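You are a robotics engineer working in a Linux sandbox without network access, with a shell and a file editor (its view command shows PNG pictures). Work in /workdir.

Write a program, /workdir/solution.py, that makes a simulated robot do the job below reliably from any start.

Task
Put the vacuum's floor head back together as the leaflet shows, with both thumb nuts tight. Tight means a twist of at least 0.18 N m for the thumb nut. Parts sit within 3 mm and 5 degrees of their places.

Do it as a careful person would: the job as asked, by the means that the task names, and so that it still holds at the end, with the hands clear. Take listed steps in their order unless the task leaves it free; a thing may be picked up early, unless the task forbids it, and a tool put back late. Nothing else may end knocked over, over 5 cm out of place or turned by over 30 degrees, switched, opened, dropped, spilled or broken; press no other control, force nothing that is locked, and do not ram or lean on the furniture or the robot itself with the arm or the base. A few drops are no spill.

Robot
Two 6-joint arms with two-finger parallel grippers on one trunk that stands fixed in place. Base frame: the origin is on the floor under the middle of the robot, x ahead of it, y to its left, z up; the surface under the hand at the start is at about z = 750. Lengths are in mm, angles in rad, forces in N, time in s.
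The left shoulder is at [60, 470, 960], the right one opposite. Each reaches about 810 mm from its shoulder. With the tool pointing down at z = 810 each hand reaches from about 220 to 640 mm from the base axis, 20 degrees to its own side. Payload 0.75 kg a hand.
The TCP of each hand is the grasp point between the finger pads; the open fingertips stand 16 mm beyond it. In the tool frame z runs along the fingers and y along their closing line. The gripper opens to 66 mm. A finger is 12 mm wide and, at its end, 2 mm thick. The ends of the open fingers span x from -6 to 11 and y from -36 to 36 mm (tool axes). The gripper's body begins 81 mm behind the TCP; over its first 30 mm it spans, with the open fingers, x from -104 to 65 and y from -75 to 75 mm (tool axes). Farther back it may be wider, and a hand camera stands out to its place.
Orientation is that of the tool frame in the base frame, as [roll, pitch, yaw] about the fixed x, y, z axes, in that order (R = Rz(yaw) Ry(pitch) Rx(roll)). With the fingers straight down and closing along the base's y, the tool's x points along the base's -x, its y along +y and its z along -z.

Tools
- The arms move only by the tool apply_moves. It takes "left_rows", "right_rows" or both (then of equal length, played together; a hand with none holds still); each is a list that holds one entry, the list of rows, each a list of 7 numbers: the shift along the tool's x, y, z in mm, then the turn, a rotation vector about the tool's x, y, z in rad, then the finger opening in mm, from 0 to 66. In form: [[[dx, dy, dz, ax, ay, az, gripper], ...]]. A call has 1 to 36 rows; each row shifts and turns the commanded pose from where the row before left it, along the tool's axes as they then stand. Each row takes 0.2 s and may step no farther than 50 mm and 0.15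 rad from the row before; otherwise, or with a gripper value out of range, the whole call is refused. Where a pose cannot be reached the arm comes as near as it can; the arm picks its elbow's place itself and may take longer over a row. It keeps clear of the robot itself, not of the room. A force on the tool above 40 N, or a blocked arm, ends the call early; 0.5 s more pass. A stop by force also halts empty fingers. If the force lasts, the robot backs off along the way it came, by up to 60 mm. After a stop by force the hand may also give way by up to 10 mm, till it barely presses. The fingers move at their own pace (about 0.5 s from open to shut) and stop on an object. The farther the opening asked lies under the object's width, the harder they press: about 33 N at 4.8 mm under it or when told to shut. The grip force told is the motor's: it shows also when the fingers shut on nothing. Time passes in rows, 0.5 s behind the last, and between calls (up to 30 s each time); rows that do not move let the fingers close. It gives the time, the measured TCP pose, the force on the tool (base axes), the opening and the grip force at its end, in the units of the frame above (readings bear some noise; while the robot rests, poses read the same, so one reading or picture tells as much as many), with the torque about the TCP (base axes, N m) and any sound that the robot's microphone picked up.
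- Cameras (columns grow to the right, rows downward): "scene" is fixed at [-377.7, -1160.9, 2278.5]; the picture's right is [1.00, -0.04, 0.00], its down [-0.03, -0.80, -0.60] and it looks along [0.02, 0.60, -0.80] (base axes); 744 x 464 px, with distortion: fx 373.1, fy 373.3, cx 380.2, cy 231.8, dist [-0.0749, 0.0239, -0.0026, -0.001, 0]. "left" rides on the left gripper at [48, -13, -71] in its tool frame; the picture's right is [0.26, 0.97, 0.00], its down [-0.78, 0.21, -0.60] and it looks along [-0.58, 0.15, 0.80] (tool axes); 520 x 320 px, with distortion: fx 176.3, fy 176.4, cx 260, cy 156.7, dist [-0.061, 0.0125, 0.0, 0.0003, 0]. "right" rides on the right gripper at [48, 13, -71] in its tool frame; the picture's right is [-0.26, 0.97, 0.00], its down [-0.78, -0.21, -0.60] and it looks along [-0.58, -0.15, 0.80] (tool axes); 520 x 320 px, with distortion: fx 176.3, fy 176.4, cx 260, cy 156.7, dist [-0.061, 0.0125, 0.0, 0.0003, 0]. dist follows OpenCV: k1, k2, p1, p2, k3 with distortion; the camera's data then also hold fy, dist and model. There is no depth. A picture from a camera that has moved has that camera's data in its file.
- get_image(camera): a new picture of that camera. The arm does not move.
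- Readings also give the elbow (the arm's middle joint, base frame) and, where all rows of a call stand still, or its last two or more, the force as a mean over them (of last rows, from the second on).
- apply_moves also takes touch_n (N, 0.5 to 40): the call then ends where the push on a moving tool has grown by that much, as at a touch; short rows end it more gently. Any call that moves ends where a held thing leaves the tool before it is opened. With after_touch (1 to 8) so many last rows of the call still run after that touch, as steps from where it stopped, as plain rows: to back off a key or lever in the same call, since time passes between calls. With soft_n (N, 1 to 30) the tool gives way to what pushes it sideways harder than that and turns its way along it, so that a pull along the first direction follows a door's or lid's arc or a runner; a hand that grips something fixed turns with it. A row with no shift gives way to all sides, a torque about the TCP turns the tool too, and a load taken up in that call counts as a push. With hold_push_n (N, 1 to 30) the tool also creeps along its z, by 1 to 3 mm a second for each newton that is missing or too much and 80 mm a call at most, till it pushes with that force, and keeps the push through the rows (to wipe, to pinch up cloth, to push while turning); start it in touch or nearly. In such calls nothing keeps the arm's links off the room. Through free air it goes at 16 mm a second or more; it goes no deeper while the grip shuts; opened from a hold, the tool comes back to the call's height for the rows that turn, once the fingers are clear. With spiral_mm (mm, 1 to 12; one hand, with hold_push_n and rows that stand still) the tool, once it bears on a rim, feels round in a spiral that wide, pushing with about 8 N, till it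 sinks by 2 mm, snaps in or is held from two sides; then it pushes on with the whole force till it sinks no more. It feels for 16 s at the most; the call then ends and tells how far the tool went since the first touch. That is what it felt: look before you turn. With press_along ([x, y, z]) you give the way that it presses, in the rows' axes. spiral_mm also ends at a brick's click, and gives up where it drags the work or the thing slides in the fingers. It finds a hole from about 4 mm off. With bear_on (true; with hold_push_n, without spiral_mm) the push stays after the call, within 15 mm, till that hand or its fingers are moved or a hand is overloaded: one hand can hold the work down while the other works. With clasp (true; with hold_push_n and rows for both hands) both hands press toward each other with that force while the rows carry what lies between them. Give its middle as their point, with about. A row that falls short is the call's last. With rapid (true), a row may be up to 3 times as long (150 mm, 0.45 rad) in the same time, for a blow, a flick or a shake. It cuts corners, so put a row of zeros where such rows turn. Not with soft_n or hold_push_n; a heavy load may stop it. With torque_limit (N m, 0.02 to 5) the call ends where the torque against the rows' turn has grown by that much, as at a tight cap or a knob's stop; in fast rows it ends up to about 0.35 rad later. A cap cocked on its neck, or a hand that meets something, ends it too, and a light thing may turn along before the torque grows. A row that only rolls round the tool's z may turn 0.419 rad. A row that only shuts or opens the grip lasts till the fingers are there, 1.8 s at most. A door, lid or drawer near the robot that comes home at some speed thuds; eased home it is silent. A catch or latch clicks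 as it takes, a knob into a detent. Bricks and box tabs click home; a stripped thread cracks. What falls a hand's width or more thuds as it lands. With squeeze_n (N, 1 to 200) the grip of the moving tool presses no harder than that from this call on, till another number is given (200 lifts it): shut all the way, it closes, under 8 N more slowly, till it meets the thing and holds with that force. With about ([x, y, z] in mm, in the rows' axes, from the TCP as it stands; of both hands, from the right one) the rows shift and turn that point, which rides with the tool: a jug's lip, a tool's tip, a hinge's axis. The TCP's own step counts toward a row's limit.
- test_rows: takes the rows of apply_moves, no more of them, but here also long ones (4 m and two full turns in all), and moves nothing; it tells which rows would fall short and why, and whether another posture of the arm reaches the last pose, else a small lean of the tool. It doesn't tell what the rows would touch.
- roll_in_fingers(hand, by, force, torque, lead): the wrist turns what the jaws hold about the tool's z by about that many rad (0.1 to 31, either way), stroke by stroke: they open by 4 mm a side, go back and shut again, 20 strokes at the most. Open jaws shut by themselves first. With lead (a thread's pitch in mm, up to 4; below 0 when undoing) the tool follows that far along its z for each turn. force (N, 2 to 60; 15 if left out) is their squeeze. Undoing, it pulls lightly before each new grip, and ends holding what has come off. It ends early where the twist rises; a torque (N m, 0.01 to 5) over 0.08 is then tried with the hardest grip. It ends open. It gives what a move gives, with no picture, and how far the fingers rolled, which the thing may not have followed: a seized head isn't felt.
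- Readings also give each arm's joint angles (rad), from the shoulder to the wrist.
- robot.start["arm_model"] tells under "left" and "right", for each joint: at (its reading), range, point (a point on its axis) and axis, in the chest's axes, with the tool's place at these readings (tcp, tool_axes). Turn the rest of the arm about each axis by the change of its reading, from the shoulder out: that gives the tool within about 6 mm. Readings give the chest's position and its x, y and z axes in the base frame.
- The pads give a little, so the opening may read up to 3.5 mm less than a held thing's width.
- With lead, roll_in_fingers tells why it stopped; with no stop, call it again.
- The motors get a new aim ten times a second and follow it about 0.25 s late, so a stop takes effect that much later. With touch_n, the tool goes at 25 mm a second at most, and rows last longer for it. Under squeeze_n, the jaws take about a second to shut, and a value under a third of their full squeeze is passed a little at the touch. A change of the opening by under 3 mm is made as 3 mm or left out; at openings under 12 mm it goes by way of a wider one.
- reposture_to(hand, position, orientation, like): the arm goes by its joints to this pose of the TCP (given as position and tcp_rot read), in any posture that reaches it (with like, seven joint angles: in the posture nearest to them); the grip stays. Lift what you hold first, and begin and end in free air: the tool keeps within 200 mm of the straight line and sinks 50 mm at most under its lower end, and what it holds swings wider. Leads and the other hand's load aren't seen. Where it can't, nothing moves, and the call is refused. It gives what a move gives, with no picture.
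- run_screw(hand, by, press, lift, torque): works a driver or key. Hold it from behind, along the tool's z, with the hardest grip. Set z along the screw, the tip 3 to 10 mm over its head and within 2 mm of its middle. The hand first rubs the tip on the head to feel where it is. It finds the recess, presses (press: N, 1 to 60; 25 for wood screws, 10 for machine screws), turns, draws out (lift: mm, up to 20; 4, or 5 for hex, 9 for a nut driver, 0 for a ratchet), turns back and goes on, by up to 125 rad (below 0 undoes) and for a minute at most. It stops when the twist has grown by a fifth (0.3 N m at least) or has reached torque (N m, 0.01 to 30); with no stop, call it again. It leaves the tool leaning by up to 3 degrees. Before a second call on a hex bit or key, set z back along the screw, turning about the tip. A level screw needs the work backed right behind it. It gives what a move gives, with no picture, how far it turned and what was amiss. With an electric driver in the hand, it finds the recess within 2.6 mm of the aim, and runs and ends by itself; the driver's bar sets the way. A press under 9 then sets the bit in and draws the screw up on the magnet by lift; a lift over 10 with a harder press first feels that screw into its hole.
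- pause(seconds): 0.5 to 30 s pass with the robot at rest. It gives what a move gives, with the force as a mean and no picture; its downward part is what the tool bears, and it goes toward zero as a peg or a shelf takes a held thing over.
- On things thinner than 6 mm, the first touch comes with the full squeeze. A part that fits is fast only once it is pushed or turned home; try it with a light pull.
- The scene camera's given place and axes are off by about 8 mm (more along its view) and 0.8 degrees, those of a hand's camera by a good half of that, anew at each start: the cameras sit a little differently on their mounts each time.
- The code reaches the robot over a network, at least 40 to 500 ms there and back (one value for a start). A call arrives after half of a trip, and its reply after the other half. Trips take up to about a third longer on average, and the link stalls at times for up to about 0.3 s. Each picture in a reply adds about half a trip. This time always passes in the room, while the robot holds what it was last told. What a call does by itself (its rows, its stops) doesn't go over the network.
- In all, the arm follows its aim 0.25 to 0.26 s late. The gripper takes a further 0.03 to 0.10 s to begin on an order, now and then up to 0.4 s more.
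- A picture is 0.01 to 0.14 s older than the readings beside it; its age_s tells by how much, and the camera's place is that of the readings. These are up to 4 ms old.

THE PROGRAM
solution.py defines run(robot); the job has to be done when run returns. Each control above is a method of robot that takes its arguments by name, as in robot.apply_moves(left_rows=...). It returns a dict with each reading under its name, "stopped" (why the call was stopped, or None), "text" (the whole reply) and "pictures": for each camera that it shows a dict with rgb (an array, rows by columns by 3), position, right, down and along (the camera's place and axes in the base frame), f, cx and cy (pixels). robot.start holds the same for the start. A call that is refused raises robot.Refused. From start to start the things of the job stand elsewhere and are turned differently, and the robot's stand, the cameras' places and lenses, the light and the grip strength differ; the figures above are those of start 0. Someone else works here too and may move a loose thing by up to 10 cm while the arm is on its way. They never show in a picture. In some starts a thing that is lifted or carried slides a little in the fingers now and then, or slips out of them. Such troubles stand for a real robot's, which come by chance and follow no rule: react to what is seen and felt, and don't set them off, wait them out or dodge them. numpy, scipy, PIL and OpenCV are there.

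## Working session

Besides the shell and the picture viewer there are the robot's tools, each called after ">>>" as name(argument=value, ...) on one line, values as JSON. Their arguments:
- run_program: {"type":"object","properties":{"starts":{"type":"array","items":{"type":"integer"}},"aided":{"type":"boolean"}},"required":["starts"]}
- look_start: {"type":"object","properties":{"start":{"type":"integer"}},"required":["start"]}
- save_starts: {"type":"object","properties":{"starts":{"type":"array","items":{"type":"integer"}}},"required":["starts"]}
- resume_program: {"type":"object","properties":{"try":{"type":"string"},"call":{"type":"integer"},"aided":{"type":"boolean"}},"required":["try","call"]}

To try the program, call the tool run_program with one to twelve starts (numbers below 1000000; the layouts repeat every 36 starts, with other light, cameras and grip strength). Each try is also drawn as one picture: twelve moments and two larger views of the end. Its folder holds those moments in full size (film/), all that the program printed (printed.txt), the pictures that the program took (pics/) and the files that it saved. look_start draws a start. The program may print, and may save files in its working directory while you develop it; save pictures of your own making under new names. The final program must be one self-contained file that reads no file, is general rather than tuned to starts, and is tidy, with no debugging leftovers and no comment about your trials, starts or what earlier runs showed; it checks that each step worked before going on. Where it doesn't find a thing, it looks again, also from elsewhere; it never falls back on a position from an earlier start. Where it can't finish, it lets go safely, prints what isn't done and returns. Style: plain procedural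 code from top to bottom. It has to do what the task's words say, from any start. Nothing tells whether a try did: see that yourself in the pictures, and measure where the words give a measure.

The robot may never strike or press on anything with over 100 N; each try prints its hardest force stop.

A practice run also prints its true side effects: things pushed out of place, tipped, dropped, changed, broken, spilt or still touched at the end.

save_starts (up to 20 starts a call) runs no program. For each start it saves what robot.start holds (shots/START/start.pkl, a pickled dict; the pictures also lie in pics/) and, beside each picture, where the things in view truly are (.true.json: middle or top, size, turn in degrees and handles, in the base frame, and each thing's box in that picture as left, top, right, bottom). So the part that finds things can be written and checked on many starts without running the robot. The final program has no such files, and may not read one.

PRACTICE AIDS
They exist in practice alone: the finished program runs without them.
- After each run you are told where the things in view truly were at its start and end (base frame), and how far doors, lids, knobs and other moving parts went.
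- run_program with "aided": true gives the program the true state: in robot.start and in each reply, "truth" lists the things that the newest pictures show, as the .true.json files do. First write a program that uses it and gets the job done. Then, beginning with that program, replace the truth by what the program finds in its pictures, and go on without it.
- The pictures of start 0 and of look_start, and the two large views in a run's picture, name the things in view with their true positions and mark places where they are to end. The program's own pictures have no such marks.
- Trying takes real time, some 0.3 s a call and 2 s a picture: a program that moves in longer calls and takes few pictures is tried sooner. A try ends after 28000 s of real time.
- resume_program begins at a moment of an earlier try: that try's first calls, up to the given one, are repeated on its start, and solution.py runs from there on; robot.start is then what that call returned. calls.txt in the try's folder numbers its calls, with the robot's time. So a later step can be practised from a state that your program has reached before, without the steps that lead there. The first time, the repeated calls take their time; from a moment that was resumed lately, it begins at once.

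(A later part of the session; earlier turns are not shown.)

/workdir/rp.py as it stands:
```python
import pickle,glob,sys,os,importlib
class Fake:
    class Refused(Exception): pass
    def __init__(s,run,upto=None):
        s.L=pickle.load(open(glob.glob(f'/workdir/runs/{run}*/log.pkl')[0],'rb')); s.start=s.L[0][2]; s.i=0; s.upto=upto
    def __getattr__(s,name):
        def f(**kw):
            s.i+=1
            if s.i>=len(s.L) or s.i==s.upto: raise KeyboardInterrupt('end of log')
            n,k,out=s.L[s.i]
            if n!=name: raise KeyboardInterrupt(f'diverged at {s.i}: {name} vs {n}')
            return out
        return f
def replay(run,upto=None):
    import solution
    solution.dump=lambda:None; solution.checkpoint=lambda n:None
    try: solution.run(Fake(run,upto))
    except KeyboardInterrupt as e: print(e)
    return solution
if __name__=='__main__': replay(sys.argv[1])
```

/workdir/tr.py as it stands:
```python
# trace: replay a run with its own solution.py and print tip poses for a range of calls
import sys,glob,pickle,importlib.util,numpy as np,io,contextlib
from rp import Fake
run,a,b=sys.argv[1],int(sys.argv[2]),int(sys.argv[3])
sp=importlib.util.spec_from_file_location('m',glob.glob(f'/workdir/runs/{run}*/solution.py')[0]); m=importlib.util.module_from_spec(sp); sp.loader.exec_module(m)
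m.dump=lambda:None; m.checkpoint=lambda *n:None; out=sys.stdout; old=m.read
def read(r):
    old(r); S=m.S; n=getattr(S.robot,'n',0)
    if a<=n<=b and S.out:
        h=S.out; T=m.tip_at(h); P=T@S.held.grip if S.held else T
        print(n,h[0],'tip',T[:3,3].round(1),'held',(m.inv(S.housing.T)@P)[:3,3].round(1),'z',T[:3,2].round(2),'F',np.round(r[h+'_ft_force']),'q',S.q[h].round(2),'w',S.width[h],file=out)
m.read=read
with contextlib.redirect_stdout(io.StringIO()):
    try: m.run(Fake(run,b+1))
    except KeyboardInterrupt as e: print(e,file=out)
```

>>> run_program(starts=[81,82,83,84,85,86,87,88,89,90,91,92])

```text
start 81: the program ran to its end; ended at 1257 s after 547 calls; force stops 0; side effects: none; picture: runs/051_start81/film.png
truly, at the start (base frame, mm): bearing block middle [302.0, 108.0, 777.0], turned 93.0 degrees; small wheel middle [399.0, -111.0, 779.0], turned -175.0 degrees; bearing block middle [303.0, 265.0, 777.0], turned -102.0 degrees; small wheel middle [314.0, -300.0, 779.0], turned 66.0 degrees; brush roller middle [550.0, 408.0, 775.0], turned 97.0 degrees; sole plate middle [530.0, -245.0, 774.0], turned -90.0 degrees; thumb nut middle [399.0, -377.0, 765.0], turned -113.0 degrees; thumb nut middle [431.0, -164.0, 765.0], turned 54.0 degrees; floor head housing middle [484.0, 50.0, 781.0], turned -90.0 degrees; vacuum repair board middle [485.0, 50.0, 764.0], turned -90.0 degrees
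truly, at the end (base frame, mm): bearing block middle [422.0, -70.0, 781.0], turned 89.0 degrees; small wheel middle [485.0, 143.0, 785.0], turned -91.0 degrees; bearing block middle [426.0, 162.0, 781.0], turned -91.0 degrees; small wheel middle [482.0, -52.0, 785.0], turned 89.0 degrees; brush roller middle [423.0, 45.0, 783.0], turned 89.0 degrees; sole plate middle [455.0, 47.0, 796.0], turned -91.0 degrees; thumb nut middle [483.0, -7.0, 798.0], turned -93.0 degrees; thumb nut middle [485.0, 97.0, 798.0], turned 136.0 degrees; floor head housing middle [484.0, 45.0, 781.0], turned -91.0 degrees
[361] Mishap: the fingers missed the nut.
[547] The floor head is together and both nuts are tight.

start 82: the program ran to its end; ended at 1462 s after 702 calls; force stops 0; side effects: none; picture: runs/051_start82/film.png
truly, at the start (base frame, mm): bearing block middle [359.0, 286.0, 777.0], turned -168.0 degrees; small wheel middle [309.0, -390.0, 779.0], turned -117.0 degrees; bearing block middle [310.0, 78.0, 777.0], turned 147.0 degrees; small wheel middle [356.0, -455.0, 779.0], turned -1.0 degrees; brush roller middle [380.0, 295.0, 775.0], turned 102.0 degrees; sole plate middle [530.0, -345.0, 774.0], turned -90.0 degrees; thumb nut middle [621.0, -208.0, 765.0], turned 9.0 degrees; thumb nut middle [616.0, -157.0, 765.0], turned 29.0 degrees; floor head housing middle [484.0, -50.0, 781.0], turned -90.0 degrees; vacuum repair board middle [485.0, -50.0, 764.0], turned -90.0 degrees
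truly, at the end (base frame, mm): bearing block middle [423.0, 65.0, 781.0], turned 87.0 degrees; small wheel middle [483.0, 44.0, 785.0], turned 87.0 degrees; bearing block middle [412.0, -167.0, 781.0], turned 87.0 degrees; small wheel middle [474.0, -151.0, 785.0], turned -93.0 degrees; brush roller middle [418.0, -52.0, 783.0], turned 87.0 degrees; sole plate middle [449.0, -51.0, 796.0], turned -93.0 degrees; thumb nut middle [475.0, -105.0, 798.0], turned 6.0 degrees; thumb nut middle [480.0, -1.0, 798.0], turned 100.0 degrees; floor head housing middle [478.0, -53.0, 781.0], turned -93.0 degrees; vacuum repair board middle [479.0, -52.0, 764.0], turned -93.0 degrees
[162] Mishap: the left arm was stopped: stopped in row 6 (left hand): the held thing left the tool; the commanded pose is now the measured one.
[206] Mishap: there is no way to take the roller.
[214] Mishap: there is no way to take the roller.
[702] The floor head is together and both nuts are tight.

start 83: the program ran to its end; ended at 1415 s after 624 calls; force stops 0; side effects: none; picture: runs/051_start83/film.png
truly, at the start (base frame, mm): bearing block middle [321.0, -33.0, 777.0], turned 57.0 degrees; small wheel middle [425.0, -118.0, 779.0], turned -28.0 degrees; bearing block middle [342.0, 64.0, 777.0], turned 11.0 degrees; small wheel middle [615.0, -42.0, 779.0], turned -173.0 degrees; brush roller middle [430.0, 401.0, 775.0], turned -118.0 degrees; sole plate middle [530.0, -245.0, 774.0], turned -90.0 degrees; thumb nut middle [289.0, -228.0, 762.0], turned 115.0 degrees; thumb nut middle [375.0, -378.0, 765.0], turned -147.0 degrees; floor head housing middle [483.0, 50.0, 781.0], turned -90.0 degrees; vacuum repair board middle [485.0, 50.0, 764.0],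 turned -90.0 degrees
truly, at the end (base frame, mm): bearing block middle [410.0, -65.0, 781.0], turned -92.0 degrees; small wheel middle [471.0, -49.0, 785.0], turned -91.0 degrees; bearing block middle [417.0, 167.0, 781.0], turned 88.0 degrees; small wheel middle [476.0, 148.0, 785.0], turned -91.0 degrees; brush roller middle [413.0, 50.0, 783.0], turned 88.0 degrees; sole plate middle [445.0, 51.0, 796.0], turned -92.0 degrees; thumb nut middle [475.0, 102.0, 798.0], turned 5.0 degrees; thumb nut middle [472.0, -2.0, 798.0], turned -104.0 degrees; floor head housing middle [474.0, 50.0, 781.0], turned -92.0 degrees; vacuum repair board middle [475.0, 49.0, 764.0], turned -92.0 degrees
[624] The floor head is together and both nuts are tight.

start 84: the program ran to its end; ended at 1084 s after 540 calls; force stops 0; side effects: none; picture: runs/051_start84/film.png
truly, at the start (base frame, mm): bearing block middle [357.0, 337.0, 777.0], turned 61.0 degrees; small wheel middle [341.0, 140.0, 779.0], turned -123.0 degrees; bearing block middle [313.0, 197.0, 777.0], turned -72.0 degrees; small wheel middle [394.0, -88.0, 779.0], turned -122.0 degrees; brush roller middle [538.0, 452.0, 775.0], turned -173.0 degrees; sole plate middle [617.0, -257.0, 769.0], turned -10.0 degrees; thumb nut middle [355.0, -222.0, 765.0], turned -15.0 degrees; thumb nut middle [396.0, -143.0, 765.0], turned -20.0 degrees; floor head housing middle [484.0, 100.0, 781.0], turned -90.0 degrees; vacuum repair board middle [485.0, 100.0, 764.0], turned -90.0 degrees
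truly, at the end (base frame, mm): bearing block middle [418.0, 218.0, 781.0], turned 90.0 degrees; small wheel middle [478.0, 200.0, 785.0], turned -90.0 degrees; bearing block middle [419.0, -14.0, 781.0], turned -90.0 degrees; small wheel middle [478.0, 3.0, 785.0], turned -90.0 degrees; brush roller middle [418.0, 102.0, 783.0], turned 90.0 degrees; sole plate middle [450.0, 101.0, 796.0], turned -90.0 degrees; thumb nut middle [479.0, 50.0, 798.0], turned -12.0 degrees; thumb nut middle [478.0, 154.0, 798.0], turned -31.0 degrees; floor head housing middle [479.0, 102.0, 781.0], turned -90.0 degrees; vacuum repair board middle [479.0, 101.0, 764.0], turned -90.0 degrees
truly, parts that move: brown carton front bottom flap turns from 90 (shut) to 0 (open) degrees: 0.1 at the start, 0.1 to 0.1 on the way, 0.1 at the end
[540] The floor head is together and both nuts are tight.

start 85: the program ran to its end; ended at 1156 s after 550 calls; force stops 0; side effects: none; picture: runs/051_start85/film.png
truly, at the start (base frame, mm): bearing block middle [321.0, 227.0, 777.0], turned 107.0 degrees; small wheel middle [433.0, -138.0, 779.0], turned 176.0 degrees; bearing block middle [363.0, 122.0, 777.0], turned -180.0 degrees; small wheel middle [417.0, -313.0, 779.0], turned 0.0 degrees; brush roller middle [583.0, 351.0, 775.0], turned -156.0 degrees; sole plate middle [530.0, -245.0, 774.0], turned -90.0 degrees; thumb nut middle [330.0, -396.0, 761.0], turned 163.0 degrees; thumb nut middle [304.0, -98.0, 765.0], turned 82.0 degrees; floor head housing middle [483.0, 50.0, 781.0], turned -90.0 degrees; vacuum repair board middle [485.0, 50.0, 764.0], turned -90.0 degrees
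truly, at the end (base frame, mm): bearing block middle [424.0, 168.0, 781.0], turned 91.0 degrees; small wheel middle [484.0, 151.0, 785.0], turned -89.0 degrees; bearing block middle [431.0, -64.0, 781.0], turned 92.0 degrees; small wheel middle [490.0, -44.0, 785.0], turned -88.0 degrees; brush roller middle [427.0, 51.0, 783.0], turned 91.0 degrees; sole plate middle [459.0, 53.0, 796.0], turned -88.0 degrees; thumb nut middle [489.0, 2.0, 798.0], turned -38.0 degrees; thumb nut middle [486.0, 106.0, 798.0], turned 73.0 degrees; floor head housing middle [488.0, 54.0, 781.0], turned -88.0 degrees; vacuum repair board middle [488.0, 53.0, 764.0], turned -88.0 degrees
[550] The floor head is together and both nuts are tight.

start 86: the program ran to its end; ended at 1234 s after 625 calls; force stops 0; side effects: none; picture: runs/051_start86/film.png
truly, at the start (base frame, mm): bearing block middle [346.0, 176.0, 777.0], turned 82.0 degrees; small wheel middle [387.0, -381.0, 779.0], turned 153.0 degrees; bearing block middle [392.0, 240.0, 777.0], turned -177.0 degrees; small wheel middle [373.0, -29.0, 779.0], turned 179.0 degrees; brush roller middle [667.0, 386.0, 775.0], turned 106.0 degrees; sole plate middle [580.0, -245.0, 774.0], turned -90.0 degrees; thumb nut middle [468.0, -144.0, 765.0], turned 108.0 degrees; thumb nut middle [686.0, -183.0, 765.0], turned -128.0 degrees; floor head housing middle [534.0, 50.0, 781.0], turned -90.0 degrees; vacuum repair board middle [535.0, 50.0, 764.0], turned -90.0 degrees
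truly, at the end (base frame, mm): bearing block middle [466.0, -59.0, 781.0], turned -90.0 degrees; small wheel middle [526.0, -41.0, 785.0], turned 90.0 degrees; bearing block middle [468.0, 173.0, 781.0], turned -90.0 degrees; small wheel middle [527.0, 156.0, 785.0], turned -90.0 degrees; brush roller middle [467.0, 56.0, 783.0], turned 90.0 degrees; sole plate middle [499.0, 59.0, 796.0], turned -90.0 degrees; thumb nut middle [527.0, 110.0, 798.0], turned 180.0 degrees; thumb nut middle [527.0, 6.0, 798.0], turned -118.0 degrees; floor head housing middle [528.0, 58.0, 781.0], turned -90.0 degrees
[191] Mishap: the roller is not where it was.
[625] The floor head is together and both nuts are tight.

start 87: the program ran to its end; ended at 1622 s after 757 calls; force stops 0; side effects: none; picture: runs/051_start87/film.png
truly, at the start (base frame, mm): bearing block middle [348.0, 2.0, 777.0], turned -127.0 degrees; small wheel middle [425.0, -340.0, 779.0], turned -9.0 degrees; bearing block middle [303.0, 176.0, 777.0], turned 27.0 degrees; small wheel middle [380.0, -468.0, 779.0], turned -83.0 degrees; brush roller middle [561.0, 275.0, 775.0], turned 131.0 degrees; sole plate middle [530.0, -345.0, 774.0], turned -90.0 degrees; thumb nut middle [341.0, -324.0, 765.0], turned 75.0 degrees; thumb nut middle [306.0, -167.0, 765.0], turned 80.0 degrees; floor head housing middle [484.0, -50.0, 781.0], turned -90.0 degrees; vacuum repair board middle [485.0, -50.0, 764.0], turned -90.0 degrees
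truly, at the end (base frame, mm): bearing block middle [403.0, -161.0, 781.0], turned 87.0 degrees; small wheel middle [472.0, 49.0, 785.0], turned -93.0 degrees; bearing block middle [413.0, 71.0, 781.0], turned 87.0 degrees; small wheel middle [463.0, -146.0, 785.0], turned -93.0 degrees; brush roller middle [407.0, -45.0, 783.0], turned 88.0 degrees; sole plate middle [440.0, -46.0, 796.0], turned -92.0 degrees; thumb nut middle [465.0, -100.0, 798.0], turned 99.0 degrees; thumb nut middle [470.0, 4.0, 798.0], turned 60.0 degrees; floor head housing middle [468.0, -48.0, 781.0], turned -93.0 degrees; vacuum repair board middle [469.0, -48.0, 764.0], turned -93.0 degrees
[276] Mishap: a wheel is nowhere to be seen.
[376] Mishap: the wheel does not enter its pocket.
[757] The floor head is together and both nuts are tight.

start 88: the program ran to its end; ended at 1390 s after 605 calls; force stops 0; side effects: none; picture: runs/051_start88/film.png
truly, at the start (base frame, mm): bearing block middle [315.0, 3.0, 777.0], turned 179.0 degrees; small wheel middle [301.0, 87.0, 779.0], turned -58.0 degrees; bearing block middle [376.0, 221.0, 777.0], turned -50.0 degrees; small wheel middle [306.0, -292.0, 779.0], turned -2.0 degrees; brush roller middle [583.0, 457.0, 775.0], turned 119.0 degrees; sole plate middle [572.0, -290.0, 774.0], turned -94.0 degrees; thumb nut middle [366.0, -286.0, 765.0], turned 83.0 degrees; thumb nut middle [304.0, -193.0, 765.0], turned 162.0 degrees; floor head housing middle [483.0, 50.0, 781.0], turned -90.0 degrees; vacuum repair board middle [485.0, 50.0, 764.0], turned -90.0 degrees
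truly, at the end (base frame, mm): bearing block middle [418.0, -72.0, 781.0], turned 92.0 degrees; small wheel middle [471.0, 144.0, 785.0], turned 91.0 degrees; bearing block middle [411.0, 160.0, 781.0], turned 92.0 degrees; small wheel middle [478.0, -51.0, 785.0], turned -88.0 degrees; brush roller middle [415.0, 44.0, 783.0], turned 92.0 degrees; sole plate middle [446.0, 46.0, 796.0], turned -88.0 degrees; thumb nut middle [476.0, -6.0, 798.0], turned 52.0 degrees; thumb nut middle [473.0, 98.0, 798.0], turned -140.0 degrees; floor head housing middle [475.0, 46.0, 781.0], turned -88.0 degrees; vacuum repair board middle [476.0, 46.0, 764.0], turned -88.0 degrees
[605] The floor head is together and both nuts are tight.

start 89: the program ran to its end; ended at 1492 s after 689 calls; force stops 0; side effects: none; picture: runs/051_start89/film.png
truly, at the start (base frame, mm): bearing block middle [403.0, 13.0, 777.0], turned -155.0 degrees; small wheel middle [428.0, 151.0, 779.0], turned 42.0 degrees; bearing block middle [471.0, 277.0, 777.0], turned -16.0 degrees; small wheel middle [412.0, -268.0, 779.0], turned -6.0 degrees; brush roller middle [624.0, 402.0, 775.0], turned -18.0 degrees; sole plate middle [630.0, -195.0, 774.0], turned -90.0 degrees; thumb nut middle [499.0, -236.0, 765.0], turned 73.0 degrees; thumb nut middle [719.0, -157.0, 765.0], turned 109.0 degrees; floor head housing middle [584.0, 100.0, 781.0], turned -90.0 degrees; vacuum repair board middle [585.0, 100.0, 764.0], turned -90.0 degrees
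truly, at the end (base frame, mm): bearing block middle [538.0, -18.0, 781.0], turned 104.0 degrees; small wheel middle [545.0, 205.0, 785.0], turned 104.0 degrees; bearing block middle [482.0, 208.0, 781.0], turned 104.0 degrees; small wheel middle [592.0, 15.0, 785.0], turned -76.0 degrees; brush roller middle [510.0, 95.0, 783.0], turned -76.0 degrees; sole plate middle [541.0, 103.0, 796.0], turned -76.0 degrees; thumb nut middle [581.0, 60.0, 798.0], turned 66.0 degrees; thumb nut middle [556.0, 161.0, 798.0], turned -165.0 degrees; floor head housing middle [569.0, 110.0, 781.0], turned -76.0 degrees; vacuum repair board middle [570.0, 109.0, 764.0], turned -76.0 degrees
[71] Mishap: the left arm was stopped: stopped in row 3 (left hand): the arm was blocked; the commanded pose is now the measured one.
[152] Mishap: the roller is not where it was.
[163] Mishap: the roller is not where it was.
[297] Mishap: the wheel does not enter its pocket.
[689] The floor head is together and both nuts are tight.

start 90: the program ran to its end; ended at 168 s after 87 calls; force stops 0; side effects: vac nut0 is still touched; picture: runs/051_start90/film.png
truly, at the start (base frame, mm): bearing block middle [351.0, 33.0, 777.0], turned -64.0 degrees; small wheel middle [364.0, -233.0, 779.0], turned -1.0 degrees; bearing block middle [361.0, 181.0, 777.0], turned 85.0 degrees; small wheel middle [432.0, -258.0, 779.0], turned 160.0 degrees; brush roller middle [534.0, 277.0, 775.0], turned -17.0 degrees; sole plate middle [582.0, -351.0, 775.0], turned -82.0 degrees; thumb nut middle [289.0, -246.0, 762.0], turned -64.0 degrees; thumb nut middle [289.0, -105.0, 761.0], turned 104.0 degrees; floor head housing middle [484.0, -50.0, 781.0], turned -90.0 degrees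; vacuum repair board middle [485.0, -50.0, 764.0], turned -90.0 degrees
truly, at the end (base frame, mm): bearing block middle [351.0, 33.0, 777.0], turned -64.0 degrees; small wheel middle [364.0, -233.0, 779.0], turned -1.0 degrees; bearing block middle [361.0, 181.0, 777.0], turned 85.0 degrees; small wheel middle [432.0, -258.0, 779.0], turned 160.0 degrees; brush roller middle [534.0, 277.0, 775.0], turned -17.0 degrees; sole plate middle [582.0, -351.0, 775.0], turned -82.0 degrees; thumb nut middle [337.0, -175.0, 819.0], turned 124.0 degrees; thumb nut middle [289.0, -105.0, 761.0], turned 104.0 degrees; floor head housing middle [484.0, -50.0, 781.0], turned -90.0 degrees; vacuum repair board middle [485.0, -50.0, 764.0], turned -90.0 degrees
[60] Mishap: the right arm was stopped: out of reach.
[63] Mishap: the right arm was stopped: out of reach.
[66] Mishap: the right arm was stopped: out of reach.
[69] Mishap: the right arm was stopped: out of reach.
[69] == edges False 69 clock 141 cpu 4
[72] Mishap: the right arm was stopped: out of reach.
[75] Mishap: the right arm was stopped: out of reach.
[78] Mishap: the right arm was stopped: out of reach.
[78] == back False 78 clock 154 cpu 0
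[81] Mishap: the right arm was stopped: out of reach.
[84] Mishap: the right arm was stopped: out of reach.
[87] Mishap: the right arm was stopped: out of reach.
[87] == park False 87 clock 168 cpu 0
[87] Not done: clearing the board's edges, drawing the board near, fitting the left block, fitting the right block, fitting the roller, fitting the left wheel, fitting the right wheel, fitting the plate, fitting the left nut, fitting the right nut, putting the board back, taking the hands clear.

start 91: the program ran to its end; ended at 1184 s after 586 calls; force stops 0; side effects: none; picture: runs/051_start91/film.png
truly, at the start (base frame, mm): bearing block middle [349.0, 130.0, 777.0], turned -32.0 degrees; small wheel middle [346.0, -160.0, 779.0], turned 38.0 degrees; bearing block middle [305.0, 218.0, 777.0], turned 121.0 degrees; small wheel middle [429.0, -365.0, 779.0], turned -95.0 degrees; brush roller middle [572.0, 226.0, 775.0], turned 24.0 degrees; sole plate middle [530.0, -345.0, 774.0], turned -90.0 degrees; thumb nut middle [328.0, -321.0, 765.0], turned -4.0 degrees; thumb nut middle [347.0, -445.0, 765.0], turned 81.0 degrees; floor head housing middle [484.0, -50.0, 781.0], turned -90.0 degrees; vacuum repair board middle [485.0, -50.0, 764.0], turned -90.0 degrees
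truly, at the end (base frame, mm): bearing block middle [417.0, -165.0, 781.0], turned -91.0 degrees; small wheel middle [479.0, 50.0, 785.0], turned 89.0 degrees; bearing block middle [420.0, 67.0, 781.0], turned 89.0 degrees; small wheel middle [477.0, -147.0, 785.0], turned -91.0 degrees; brush roller middle [419.0, -49.0, 783.0], turned -91.0 degrees; sole plate middle [450.0, -48.0, 796.0], turned -91.0 degrees; thumb nut middle [479.0, 3.0, 798.0], turned 50.0 degrees; thumb nut middle [477.0, -101.0, 798.0], turned 151.0 degrees; floor head housing middle [479.0, -49.0, 781.0], turned -91.0 degrees; vacuum repair board middle [479.0, -48.0, 764.0], turned -91.0 degrees
[586] The floor head is together and both nuts are tight.

start 92: the program ran to its end; ended at 1549 s after 715 calls; force stops 0; side effects: none; picture: runs/051_start92/film.png
truly, at the start (base frame, mm): bearing block middle [377.0, 129.0, 777.0], turned 123.0 degrees; small wheel middle [361.0, -443.0, 779.0], turned -146.0 degrees; bearing block middle [401.0, 255.0, 777.0], turned 2.0 degrees; small wheel middle [457.0, -345.0, 779.0], turned -90.0 degrees; brush roller middle [537.0, 311.0, 777.0], turned 112.0 degrees; sole plate middle [580.0, -345.0, 774.0], turned -90.0 degrees; thumb nut middle [389.0, -373.0, 765.0], turned -90.0 degrees; thumb nut middle [689.0, -182.0, 765.0], turned 99.0 degrees; floor head housing middle [534.0, -50.0, 781.0], turned -90.0 degrees; vacuum repair board middle [535.0, -50.0, 764.0], turned -90.0 degrees
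truly, at the end (base frame, mm): bearing block middle [453.0, -168.0, 781.0], turned -94.0 degrees; small wheel middle [513.0, -153.0, 785.0], turned -95.0 degrees; bearing block middle [470.0, 64.0, 781.0], turned 86.0 degrees; small wheel middle [528.0, 42.0, 785.0], turned 85.0 degrees; brush roller middle [462.0, -52.0, 783.0], turned 86.0 degrees; sole plate middle [492.0, -53.0, 796.0], turned -94.0 degrees; thumb nut middle [517.0, -108.0, 798.0], turned -87.0 degrees; thumb nut middle [525.0, -4.0, 798.0], turned 142.0 degrees; floor head housing middle [521.0, -56.0, 781.0], turned -94.0 degrees; vacuum repair board middle [522.0, -55.0, 764.0], turned -94.0 degrees
[207] Mishap: the wheel is not where it was.
[282] Mishap: the wheel is not where it was.
[355] Mishap: the wheel does not enter its pocket.
[715] The floor head is together and both nuts are tight.
```

```bash
cd /workdir; cp sol.py old/sol_051.py; sed -n '/== stock/,$p' runs/051_start90/trace.txt | cut -c1-260 | head -24; python tr.py 051_start90 52 66
```

```text
== stock True 43 clock 80 cpu 14
[47]    refit nut [-0.  -0.2 -0.1] [ -0.   1. -28.] 0.87 57
[55] took nut right False [-0.1 -0.8 -0.2] [  4. -14.   5.] width 24.2
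[57]    held nut [-0.9  0.1  0.3] [ 0.  2. -0.] 0.71 39
   [60] apply_moves: right hand out of reach, approached as far as the arm can: row 2 (row 2: the arm would meet the robot's body; short by 4.0 mm and 0.0 rad)
Mishap: the right arm was stopped: out of reach.
   [63] apply_moves: right hand out of reach, approached as far as the arm can: row 2 (row 2: the arm would meet the robot's body; short by 6.0 mm and 0.0 rad)
Mishap: the right arm was stopped: out of reach.
   [66] apply_moves: right hand out of reach, approached as far as the arm can: row 2 (row 2: the arm would meet the robot's body; short by 4.0 mm and 0.0 rad)
Mishap: the right arm was stopped: out of reach.
   [69] apply_moves: right hand out of reach, approached as far as the arm can: row 2 (row 2: the arm would meet the robot's body; short by 4.0 mm and 0.0 rad)
Mishap: the right arm was stopped: out of reach.
== edges False 69 clock 141 cpu 4
   [72] apply_moves: right hand out of reach, approached as far as the arm can: row 3 (row 3: the arm would meet the robot's body; short by 15.0 mm and 0.017 rad)
Mishap: the right arm was stopped: out of reach.
   [75] apply_moves: right hand out of reach, approached as far as the arm can: row 2 (row 2: the arm would meet the robot's body; short by 6.0 mm and 0.0 rad)
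Mishap: the right arm was stopped: out of reach.
   [78] apply_moves: right hand out of reach, approached as far as the arm can: row 2 (row 2: the arm would meet the robot's body; short by 5.0 mm and 0.0 rad)
Mishap: the right arm was stopped: out of reach.
== back False 78 clock 154 cpu 0
   [81] apply_moves: right hand out of reach, approached as far as the arm can: row 3 (row 3: the arm would meet the robot's body; short by 15.0 mm and 0.017 rad)
Mishap: the right arm was stopped: out of reach.
   [84] apply_moves: right hand out of reach, approached as far as the arm can: row 3 (row 3: the arm would meet the robot's body; short by 14.0 mm and 0.0 rad)
Mishap: the right arm was stopped: out of reach.
52 r tip [-195.5 -196.     3.9] held [-195.4 -196.2    3.9] z [-0.01 -0.   -1.  ] F [-6. -3.  2.] q [0.75 0.33 2.2  0.04 0.62 0.74] w 43.9
53 r tip [-197.1 -197.6    2.6] held [-197.  -197.9    2.6] z [-0.01 -0.01 -1.  ] F [ 3.  4. -3.] q [0.75 0.33 2.21 0.04 0.62 0.74] w 43.9
54 r tip [-195.9 -196.9    3.5] held [-195.8 -197.1    3.5] z [-0.01 -0.01 -1.  ] F [-4. -4.  1.] q [0.75 0.33 2.2  0.04 0.63 0.74] w 43.9
55 r tip [-196.4 -196.2    3.7] held [-196.3 -196.4    3.7] z [-0.01 -0.   -1.  ] F [-5. -2.  1.] q [0.75 0.33 2.2  0.04 0.63 0.73] w 24.2
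56 r tip [-196.7 -197.4   78.1] held [-196.7 -197.6   76.9] z [-0.01 -0.   -1.  ] F [-0.  0. -6.] q [0.75 0.13 2.16 0.04 0.87 0.73] w 24.0
58 r tip [-144.8 -125.5   78.7] held [-143.5 -125.9   78.5] z [ 0.64  0.01 -0.77] F [-2. -6.  3.] q [ 1.11  0.26  2.19 -1.11  0.69 -0.91] w 24.0
59 r tip [-144.5 -118.5   81.4] held [-143.1 -118.7   81.3] z [ 0.68  0.01 -0.74] F [-0. -4.  2.] q [ 1.14  0.28  2.19 -1.19  0.72 -1.05] w 24.0
60 r tip [-145.4 -119.4   61.4] held [-144.1 -119.6   61.4] z [ 0.68  0.01 -0.74] F [1. 1. 4.] q [ 1.15  0.33  2.2  -1.25  0.7  -0.96] w 24.0
61 r tip [-145.4 -119.3   61.1] held [-144.1 -119.5   61.1] z [ 0.68  0.01 -0.74] F [1. 2. 4.] q [ 1.15  0.34  2.2  -1.26  0.71 -0.96] w 24.0
62 r tip [-147.1 -123.    83.5] held [-145.7 -123.2   83.4] z [ 0.67  0.   -0.74] F [ 2.  1. -7.] q [ 1.15  0.27  2.2  -1.16  0.73 -1.08] w 24.0
63 r tip [-149.7 -123.2   62.6] held [-148.4 -123.4   62.5] z [ 0.67  0.   -0.74] F [ 1. -0.  3.] q [ 1.15  0.32  2.21 -1.23  0.71 -0.98] w 24.0
64 r tip [-149.6 -123.1   62.6] held [-148.3 -123.3   62.5] z [ 0.67  0.   -0.74] F [2. 1. 4.] q [ 1.15  0.32  2.21 -1.23  0.71 -0.98] w 24.0
65 r tip [-150.1 -124.3   83.9] held [-148.7 -124.5   83.8] z [ 0.67  0.   -0.74] F [ 0.  0. -6.] q [ 1.15  0.26  2.21 -1.16  0.74 -1.08] w 24.2
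66 r tip [-148.6 -124.8   60.8] held [-147.3 -125.    60.7] z [ 0.67  0.   -0.74] F [-0.  2.  4.] q [ 1.15  0.32  2.21 -1.24  0.7  -0.99] w 24.2
end of log
```

```bash
cd /workdir && sed -n '/== stock/,/== s0/p' runs/051_start89/trace.txt | cut -c1-200 | grep -v 'housing h' | head -30;  sed -n '/== s7/,$p' runs/051_start89/trace.txt | cut -c1-200 | grep -v 'housing p'; python tr.py 051_start89 46 73
```

```text
== stock True 43 clock 91 cpu 14
== edges True 43 clock 91 cpu 0
[43] haul left [-156.24  -98.35    0.  ] [-87.66 -49.89  10.  ] [ 0.  -0.1 -1. ]
   [71] apply_moves: stopped in row 3 (left hand): the arm was blocked; the commanded pose is now the measured one
Mishap: the left arm was stopped: stopped in row 3 (left hand): the arm was blocked; the commanded pose is now the measured one.
[77] board left [465.54  24.77 758.14   0.03] (0.70 0.37 0.40)
[77] haul left [-38.08 -23.69   0.  ] [-87.39 -48.79  10.  ] [ 0.  0. -1.]
[92] shove 56 [-44.4 -25.8   0. ] [ 0.  2. -7.] [9. 5. 4.]
[97] board left [426.83  -1.35 758.03   0.03] (0.74 0.41 0.43)
== haul True 97 clock 196 cpu 3
[97] seat block [-49.43  61.22  -3.87   0.01]
[100]    refit block [1.2 0.3 0. ] [-0. 10.  2.] 0.82 171
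[105] took block left True [ 0.2 -0.6 -0.3] [1. 3. 3.] width 10.7
[107]    held block [ 0.2 -0.  -0.5] [ 3.  8. -7.] 0.83 81
[110]    held block [ 0.1 -0.   0.2] [-0. -4.  1.] 0.70 81
[114]    held block [ 0.1  0.1 -0.1] [-1. -4. -6.] 0.73 75
[114] block z 48.5
[122]    refit block [ 0.5  0.5 -0.1] [  3. -10.   2.] 0.86 245
[122] seat block [-0.01 -0.35 -0.1   0.01]
== s0 True 122 clock 254 cpu 2
== s7 True 633 clock 1374 cpu 4
[633] return [143.69  90.18   0.  ] -0.02
[633] push right [  0.   112.18   0.  ] [  -7.25 -137.83    3.  ] [ 0.    0.39 -0.92]
[655] shove 128 [  2.5 103.7  -0.2] [ -6.   7. -14.] [ -7. -21.   6.]
[659] board right [435.7   91.35 758.86   0.02] (0.92 0.49 0.54)
[659] return [133.46  -1.12   0.  ] -0.03
[659] push left [155.46  -0.     0.  ] [-102.05  -13.56    3.  ] [ 0.39  0.   -0.92]
[684] shove 160 [147.2  -2.1  -0.6] [ 1.  6. -8.] [-20.   9.   8.]
[688] board left [569.   106.29 758.83   0.24] (0.88 0.48 0.47)
[688] return [ -3.   -13.06   0.  ] 0.19
[688] return [ -3.   -13.06   0.  ] 0.19
== back True 688 clock 1485 cpu 2
== park True 689 clock 1492 cpu 0
The floor head is together and both nuts are tight.
47 l tip [-86.4 -48.9  23.3] held [-86.7 -49.   23.3] z [-0.   -0.1  -0.99] F [-5.  6.  2.] q [-0.75  1.14  0.54 -0.05  1.4   0.75] w 24.1
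48 l tip [-87.8 -50.6   8. ] held [-88.2 -50.7   8. ] z [-0.   -0.1  -0.99] F [-8.  8.  3.] q [-0.75  1.16  0.56 -0.05  1.36  0.75] w 24.1
49 l tip [-88.5 -50.3   7.2] held [-88.8 -50.4   7.2] z [-0.01 -0.1  -0.99] F [-16.  15.   3.] q [-0.75  1.17  0.55 -0.06  1.37  0.75] w 6.7
50 l tip [-92.  -51.3   7.2] held [-92.3 -51.4   7.2] z [-0.01 -0.1  -1.  ] F [19. -5.  3.] q [-0.76  1.16  0.57 -0.06  1.37  0.75] w 6.7
51 l tip [-93.1 -51.2   7.2] held [-93.4 -51.3   7.2] z [-0.01 -0.1  -0.99] F [23. -6.  3.] q [-0.76  1.14  0.6  -0.06  1.34  0.74] w 6.7
52 l tip [-93.1 -51.2   7.3] held [-93.4 -51.3   7.3] z [-0.   -0.11 -0.99] F [26. -7.  2.] q [-0.76  1.13  0.63 -0.06  1.32  0.74] w 6.7
53 l tip [-93.2 -51.2   7.2] held [-93.5 -51.4   7.2] z [ 0.01 -0.11 -0.99] F [28. -7.  1.] q [-0.76  1.12  0.65 -0.05  1.31  0.73] w 6.7
54 l tip [-131.3  -80.4    6.9] held [-131.4  -80.7    6.9] z [-0.02 -0.11 -0.99] F [16. -9.  3.] q [-0.83  1.11  0.67 -0.07  1.31  0.69] w 7.8
55 l tip [-131.3  -80.4    6.9] held [-131.5  -80.7    6.9] z [-0.02 -0.11 -0.99] F [ 19. -10.   3.] q [-0.83  1.1   0.69 -0.07  1.3   0.68] w 7.4
56 l tip [-131.4  -80.4    7. ] held [-131.6  -80.8    7. ] z [-0.01 -0.11 -0.99] F [ 21. -10.   1.] q [-0.84  1.09  0.7  -0.06  1.29  0.67] w 7.4
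57 l tip [-131.5  -80.4    7. ] held [-131.7  -80.8    7. ] z [-0.   -0.11 -0.99] F [ 24. -12.  -1.] q [-0.84  1.08  0.72 -0.06  1.27  0.66] w 7.4
58 l tip [-145.4  -86.4    7. ] held [-145.5  -86.9    7. ] z [-0.01 -0.1  -0.99] F [17. -5.  4.] q [-0.86  1.07  0.74 -0.05  1.27  0.64] w 7.0
59 l tip [-145.6  -86.5    7.1] held [-145.7  -86.9    7.1] z [-0.01 -0.11 -0.99] F [22. -9.  2.] q [-0.86  1.06  0.76 -0.05  1.26  0.63] w 7.0
60 l tip [-145.5  -86.5    7.1] held [-145.6  -87.     7.1] z [-0.   -0.1  -0.99] F [15.  2.  3.] q [-0.86  1.06  0.76 -0.05  1.25  0.61] w 7.0
61 l tip [-145.5  -86.6    7.1] held [-145.6  -87.1    7.1] z [ 0.   -0.1  -0.99] F [20. -3.  2.] q [-0.87  1.06  0.76 -0.05  1.25  0.6 ] w 6.7
62 l tip [-165.4  -99.     7. ] held [-165.5  -99.6    7. ] z [-0.01 -0.1  -1.  ] F [16. -4.  5.] q [-0.91  1.05  0.78 -0.04  1.25  0.59] w 7.0
63 l tip [-169.1 -101.1    6.9] held [-169.1 -101.7    6.9] z [-0.01 -0.1  -1.  ] F [19. -5.  5.] q [-0.91  1.05  0.78 -0.05  1.25  0.58] w 6.7
64 l tip [-169.  -101.2    7. ] held [-169.  -101.8    7. ] z [-0.  -0.1 -1. ] F [18. -2.  4.] q [-0.91  1.05  0.79 -0.04  1.24  0.57] w 6.7
65 l tip [-169.1 -101.2    7. ] held [-169.1 -101.7    7. ] z [ 0.01 -0.1  -1.  ] F [24. -6.  3.] q [-0.92  1.04  0.81 -0.03  1.22  0.56] w 6.7
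66 l tip [-195.8 -118.4    6.9] held [-195.7 -119.2    6.9] z [-0.  -0.1 -1. ] F [18. -8.  3.] q [-0.97  1.03  0.81 -0.04  1.22  0.53] w 6.7
67 l tip [-195.9 -118.4    7. ] held [-195.8 -119.1    7. ] z [-0.   -0.1  -0.99] F [ 20. -10.   2.] q [-0.97  1.03  0.83 -0.04  1.21  0.53] w 6.7
68 l tip [-195.9 -118.4    6.9] held [-195.8 -119.2    6.9] z [ 0.   -0.1  -0.99] F [ 8. 13.  4.] q [-0.97  1.03  0.83 -0.03  1.21  0.52] w 6.7
69 l tip [-195.9 -118.5    6.9] held [-195.9 -119.2    6.9] z [ 0.01 -0.1  -1.  ] F [ 8. 16.  4.] q [-0.97  1.03  0.83 -0.03  1.21  0.51] w 6.7
70 l tip [-196.1 -118.6    6.9] held [-196.  -119.4    6.9] z [ 0.01 -0.1  -1.  ] F [15.  9.  4.] q [-0.97  1.03  0.83 -0.02  1.21  0.49] w 6.7
71 l tip [-205.9 -125.5    6.6] held [-205.8 -126.3    6.6] z [ 0.01 -0.1  -1.  ] F [  3. -10.  -2.] q [-0.99  1.03  0.83 -0.02  1.21  0.48] w 6.7
72 l tip [-90.  -51.3   6.6] held [-90.3 -51.4   6.6] z [ 0.01 -0.1  -1.  ] F [ 3. -9. -1.] q [-0.99  1.03  0.83 -0.02  1.21  0.48] w 6.7
73 l tip [-90.  -51.3   6.6] held [-90.3 -51.4   6.6] z [ 0.01 -0.1  -1.  ] F [ 3. -9. -1.] q [-0.99  1.03  0.83 -0.02  1.21  0.48] w 6.7
end of log
```

```bash
cd /workdir && for s in 86 87 89 92; do echo == $s; grep 'found\|Mishap\|== \|haul\|shove\|took\|wheel in' runs/051_start$s/trace.txt | sed '/== s4/,$d' | grep -v 'found \(block\|nut\|plate\)\|took block' | cut -c1-130; done
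```

```text
== 86
[43] found roller [133.9 335.6  14.3] [-0.  0.  1.] 0.81
[43] found wheel [-148.2 -431.7   19.6] [ 0.02 -0.    1.  ] 0.85
[43] found wheel [-162.6  -78.8   21. ] [-0.04 -0.01  1.  ] 0.72
== stock True 43 clock 80 cpu 14
[53] took wheel right False [-0.1 -0.1  0.5] [ 1. -4. -3.] width 14.8
== edges True 95 clock 183 cpu 3
[95] haul left [-116.46  -56.02    0.  ] [-87.81 -39.73  10.  ] [ 0.  0. -1.]
[123] shove 144 [-116.   -54.2   -1.1] [ 8. -1.  1.] [17. -9.  2.]
== haul True 129 clock 246 cpu 2
== s0 True 157 clock 301 cpu 2
== s1 True 187 clock 367 cpu 2
Mishap: the roller is not where it was.
[205] found roller [158. 343.  16.] [-0.  0.  1.] 0.97
[217] took roller left True [ 0.4  0.1 -1. ] [ -3. -17.   2.] width 30.7
== s2 True 256 clock 499 cpu 5
[268] took wheel left True [-0.5 -0.5  0.4] [-13.  -8.   7.] width 15.1
[277] wheel in 0 [ 1.4 -1.4 14.7] [-6. -7.  4.]
== s3 True 287 clock 557 cpu 1
[297] took wheel right True [0.6 0.7 0.6] [-1. -3. -9.] width 15.3
[306] wheel in 0 [ 0.9  1.  25.9] [ 6. -1. -8.]
[314] wheel in 1.30 [ 0.4 -0.5 19. ] [ 27. -29.   7.]
== 87
[43] found roller [ 75.9 325.9  15.6] [-0.  0.  1.] 0.82
[43] found wheel [ -60.3 -290.3   19.8] [ 0.01 -0.    1.  ] 0.87
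[43] found wheel [-105.5 -417.8   19.5] [-0.01 -0.    1.  ] 0.83
== stock True 43 clock 83 cpu 13
== edges True 43 clock 83 cpu 0
[43] haul left [-65.77  48.22   0.  ] [-87.4   60.34  10.  ] [ 0.  0. -1.]
[60] shove 88 [-63.1  43.3  -0.4] [-9.  1. -3.] [ 17. -19.   2.]
== haul True 65 clock 133 cpu 2
== s0 True 93 clock 190 cpu 2
== s1 True 119 clock 254 cpu 2
[128] took roller left True [-0.1 -0.4  0.9] [ 0. -1.  4.] width 30.7
== s2 True 165 clock 339 cpu 2
[174] took wheel right False [ 0.3  0.  -0. ] [13. -8.  4.] width 15.1
Mishap: a wheel is nowhere to be seen.
[315] found wheel [-138.8  -34.    18.9] [ 0.03 -0.    1.  ] 0.71
[324] took wheel left True [ 0.3 -0.1  1.3] [-12.  -8.  -4.] width 15.1
[333] wheel in 0 [ 1.7 -1.4 25.6] [-10. -19.   7.]
[344] wheel in 1.30 [ 2.4 -1.4 25.2] [-31. -39.  -6.]
[356] wheel in -1.30 [ 1.7 -3.3 25.1] [-27. -35.  -4.]
[364] wheel in 2.60 [ 1.8  1.7 25.7] [-23. -30.   4.]
[374] wheel in -2.60 [ 1.8 -4.  25.3] [-33. -28.   0.]
Mishap: the wheel does not enter its pocket.
[407] took wheel left True [-1.2  0.2 -0.1] [ -5. -15.   9.] width 15.1
[415] wheel in 0 [-0.3 -0.3 16.4] [ 2. -1.  7.]
== s3 True 425 clock 884 cpu 45
[434] took wheel right True [-0.4  0.6 -0. ] [-0.  6.  9.] width 14.8
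[446] wheel in 0 [ 2.1  2.1 25.8] [ 25. -24.  -6.]
[456] wheel in 1.30 [ 0.1 -0.5 19.1] [ 11.  -3. -12.]
== 89
[43] found roller [ 38.6 302.7  16.1] [-0.  0.  1.] 0.95
[43] found wheel [-157.1   51.3   18.8] [ 0.02 -0.    1.  ] 0.83
[43] found wheel [-174.2 -368.1   19.9] [-0.06 -0.    1.  ] 0.80
== stock True 43 clock 91 cpu 14
== edges True 43 clock 91 cpu 0
[43] haul left [-156.24  -98.35    0.  ] [-87.66 -49.89  10.  ] [ 0.  -0.1 -1. ]
Mishap: the left arm was stopped: stopped in row 3 (left hand): the arm was blocked; the commanded pose is now the measured one.
[77] haul left [-38.08 -23.69   0.  ] [-87.39 -48.79  10.  ] [ 0.  0. -1.]
[92] shove 56 [-44.4 -25.8   0. ] [ 0.  2. -7.] [9. 5. 4.]
== haul True 97 clock 196 cpu 3
== s0 True 122 clock 254 cpu 2
== s1 True 148 clock 320 cpu 2
Mishap: the roller is not where it was.
Mishap: the roller is not where it was.
[177] found roller [ 46.3 319.9  16.4] [ 0. -0.  1.] 1.03
[185] took roller left True [-1.  -0.1 -0.9] [ 1. -5.  8.] width 30.7
== s2 True 204 clock 450 cpu 4
[213] took wheel left True [-0.2  0.1  0.6] [-4.  4. -1.] width 14.8
[221] wheel in 0 [ 0.6 -0.5 18.5] [-6.  1.  1.]
== s3 True 231 clock 504 cpu 1
[243] took wheel right True [0.4 0.2 1.1] [ 3. -4. -9.] width 15.2
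[254] wheel in 0 [ 2.   0.8 25.1] [ 6. -4.  1.]
[264] wheel in 1.30 [ 1.3  0.3 25.5] [ 26. -29.  -8.]
[273] wheel in -1.30 [ 1.6  2.6 24.6] [ 21. -34.  -9.]
[283] wheel in 2.60 [ 1.  -1.2 24.9] [ 19. -28.  -7.]
[295] wheel in -2.60 [ 2.5  4.8 25.5] [ 22. -29.   0.]
Mishap: the wheel does not enter its pocket.
[323] took wheel right True [ 0.2 -0.7 -0.2] [ 0.  4. -2.] width 14.8
[331] wheel in 0 [-0.6  0.1 18. ] [ -2.  -1. -12.]
== 92
[43] found roller [  1.5 361.3  17.4] [ 0.02 -0.    1.  ] 0.90
[43] found wheel [-174.  -393.5   19.9] [ 0.01 -0.    1.  ] 0.77
[43] found wheel [ -78.5 -295.5   19.3] [0. 0. 1.] 0.74
== stock True 43 clock 85 cpu 13
== edges True 43 clock 85 cpu 0
[43] haul right [-115.26   48.29    0.  ] [-87.77  40.06  10.  ] [ 0.   0.1 -1. ]
[68] shove 144 [-125.1   52.7    0.3] [ 3. -2. 13.] [18.  5.  5.]
== haul True 73 clock 149 cpu 1
== s0 True 103 clock 218 cpu 2
== s1 True 161 clock 343 cpu 4
[170] took roller left True [ 0.3 -0.9  0.7] [  3. -10.   8.] width 30.6
== s2 True 203 clock 424 cpu 2
Mishap: the wheel is not where it was.
[221] found wheel [ -62.3 -295.7   20.9] [-0.02  0.    1.  ] 0.82
[229] took wheel right False [0.8 0.4 0.3] [13. -9. 17.] width 15.1
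[258] took wheel left True [-0.3  1.6 -1.7] [-9. -8. 11.] width 14.8
[268] wheel in 0 [-0.8  0.8 16.5] [2. 0. 2.]
== s3 True 278 clock 598 cpu 8
Mishap: the wheel is not where it was.
[297] found wheel [-164.4 -407.6   21.2] [-0.03  0.    1.  ] 0.79
[306] took wheel right True [-0.8 -0.5  0.6] [ 5. -4.  4.] width 14.8
[318] wheel in 0 [ 2.1  1.5 25.1] [ 30. -28.  16.]
[326] wheel in 1.30 [ 1.  -0.8 25.1] [ 28. -25.   3.]
[334] wheel in -1.30 [ 1.4  3.1 25.6] [ 29. -25.  -1.]
[343] wheel in 2.60 [ 0.8 -2.  25.4] [  9. -12.   5.]
[353] wheel in -2.60 [ 0.2  3.3 25.4] [ 3.  4. -5.]
Mishap: the wheel does not enter its pocket.
[378] took wheel right True [-0.1 -0.1  1.2] [ -3.  -1. -13.] width 14.8
[386] wheel in 0 [-0.1 -0.2 16.5] [ 2. -2. -6.]
```

```bash
cd /workdir && sed -n '/== s1/,/== s2/p' runs/051_start82/trace.txt | grep -v 'housing h' | cut -c1-130 | head -40; echo; sed -n '/== s2/,/found wheel/p' runs/051_start87/trace.txt | grep -v 'housing h\|refit \(block\|nut\|plate\)' | cut -c1-130 | head -20; echo; sed -n '/== s5/,/== s6/p' runs/051_start81/trace.txt | grep -v 'housing p\|refit' | cut -c1-130 | head -24
```

```text
== s1 True 151 clock 304 cpu 2
[151] seat roller [-40.9  344.43  -8.     0.  ]
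[155]    refit roller [ 2.1 -1.6 -0.6] [ 0. -0. -1.] 0.80 130
[161] took roller left True [ 0.   0.7 -0.4] [ -6. -14.  -7.] width 30.7
   [162] apply_moves: stopped in row 6 (left hand): the held thing left the tool; the commanded pose is now the measured one
Mishap: the left arm was stopped: stopped in row 6 (left hand): the held thing left the tool; the commanded pose is now the measur
[172] found roller [-98.3 325.2  15.1] [ 0. -0.  1.] 0.84
[172] seat roller [-34.33 324.56  -9.06   0.  ]
[175]    refit roller [ 0.1  0.2 -0.2] [ 1.  0. -1.] 0.68 129
[181] took roller left True [ 0.5 -0.3  0.8] [ -8. -15.  -0.] width 30.7
[183]    held roller [ 0.3  0.1 -0.6] [-6.  2.  2.] 0.72 113
[186]    held roller [-0.  -0.   0.2] [-1. -0. -1.] 0.67 111
[199] roller [ 0.5 -0.1 10.1] [-31. -25.   7.]
[206]    refit roller [1.4 0.7 1.9] [ 53. -11. -28.] 0.54 286
[206] ends -88.2 106.2
[206] seat roller [2.42 0.43 1.88 0.05]
Mishap: there is no way to take the roller.
[214]    refit roller [-1.9  0.3  2.7] [17.  9. 25.] 0.55 290
[214] ends -112.8 100.0
[214] seat roller [0.72 0.57 4.56 0.07]
Mishap: there is no way to take the roller.
[222]    refit roller [-0.4 -2.3  4.5] [ 95. -13.   8.] 0.67 284
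[222] ends -95.2 97.2
[222] seat roller [ 0.34 -1.73  9.07  0.17]
[225]    refit roller [ 0.  -2.7  0.2] [ 3. -0.  2.] 0.71 157
[230] took roller left False [ 0.3  1.  -0.5] [-0.  1. -6.] width 30.7
[232]    held roller [ 0.2 -0.   0.7] [ 1. -1.  1.] 0.73 134
[235]      grid 0 [-3.6 -1.4 -7.5] [ -6. -20.   4.] 4 0.47 odd 2
[235]    held roller [ 0.1 -0.3 -4.2] [67. -1.  3.] 0.72 136
[250]    refit roller [ 1.7  3.1 -0.1] [  7. -19.   7.] 0.62 300
[250] ends -88.2 119.2
[250] seat roller [-77.61  17.85  -8.65   0.01]
[254]    refit roller [0.2 1.6 0.2] [ 1.  0. -2.] 0.80 125
[260] took roller right True [0.6 0.4 0.7] [ 6. -9. -1.] width 30.7
[262]    held roller [0.1 0.  0. ] [-6.  2.  1.] 0.74 110
[265]    held roller [-0.   0.   0.1] [-1.  1.  0.] 0.76 110
[274] roller [-0.1 -0.4  6.9] [-5.  5. 15.]
[281]    refit roller [ 0.4 -0.1  0.5] [-12. -34.  10.] 0.77 296
[281] ends -104.0 102.5
[281] seat roller [ 0.1  -0.05  0.52  0.01]

== s2 True 165 clock 339 cpu 2
[165] seat wheel [ -54.65 -389.36   -5.74    0.01]
[169]    refit wheel [ 1.1 -1.2  0.1] [ 1.  7. 37.] 0.60 120
[174] took wheel right False [ 0.3  0.  -0. ] [13. -8.  4.] width 15.1
[176]    held wheel [-0.1 -1.2  1.2] [0. 2. 0.] 0.59 75
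[179]    held wheel [-0.1 -0.2  0.8] [ 1.  1. -1.] 0.60 75
[190]    refit wheel [ 0.6  0.5 -0.3] [42. 40.  7.] 0.40 240
[225]    refit wheel [ 3.6 -0.8  0.6] [ -2.  -0. -19.] 0.77 444
[276]    refit wheel [-0.3 -0.   0.2] [-10.   1.  -8.] 0.72 478
[276]    refit wheel [-0. -0.  0.] [-3.  1. -2.] 0.72 479
Mishap: a wheel is nowhere to be seen.
[315]    refit wheel [ 0.4  0.  -0.7] [ 8.  1. 12.] 0.78 507
[315] found wheel [-138.8  -34.    18.9] [ 0.03 -0.    1.  ] 0.71

== s5 True 237 clock 531 cpu 2
[237] seat nut [ -51.47 -267.    -33.72    0.03]
[245] took nut right False [-0.4 -0.3  0.4] [-1. -5.  2.] width 24.7
[247]    held nut [ 0.7  0.2 -0.1] [ 2. -8. -0.] 0.63 36
[250]    held nut [ 0.1  0.1 -0.2] [ 7. -4.  0.] 0.73 36
[265] seat nut [-139.48  -94.02  -33.47    0.04]
[274] took nut left True [ 0.2 -0.1 -0.1] [-2. -1. -3.] width 24.7
[276]    held nut [ 0.1 -0.3 -0.3] [2. 0. 0.] 0.68 35
[279]    held nut [ 0.  -0.  -0.1] [-5. -5. -0.] 0.66 35
[282] nut at [-0.8  1.4 11.6] [-1. -4. -3.]
   [283] apply_moves: the left tool went since the first touch: [-1.8, 1.8, -1.0]
   [284] apply_moves: stopped in row 2 (left hand): the force on the tool changed by as much as was asked; the commanded pose now 
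[285]    held nut [ 1.4 -1.2  0.1] [ 8.  8. -0.] 0.76 34
[285] nut on [ 1.1 -1.1  4.5] [-28. -28.   8.]
[292] seat nut [ 0.96 -1.12  5.74  0.07]
[305]   nut [-4.7  52.61 46.19] [ 0.87 -0.18  9.83] [-0.35  0.12 -0.3 ] 0.01
[312]   nut [-5.83 52.77 45.07] [-1.25  2.48 -0.78] [ 0.88  0.32 -1.66] 0.01
[318]   nut [-4.14 50.81 44.43] [-0.73  0.09 -1.8 ] [-0.73  0.09 -1.8 ] 0.01
[325]   nut [-4.97 51.07 43.92] [-1.05  0.65 -1.88] [-0.66  0.44 -0.28] 0.01
[331]   nut [-4.53 50.66 42.88] [0.55 0.03 0.92] [0.55 0.03 0.92] 0.01
[337]   nut [-5.65 51.27 42.14] [ 1.11 -0.8   0.75] [ 1.11 -0.8   0.75] 0.01
[343]   nut [-5.52 52.36 41.56] [ 0.76 -1.1   0.17] [ 0.76 -1.1   0.17] 0.02
[349]   nut [-5.53 52.1  40.54] [ 1.3  -0.87  0.02] [ 1.3  -0.87  0.02] 0.01
   [351] apply_moves: stopped in row 13 (left hand): the held thing left the tool; the commanded pose is now the measured one
```

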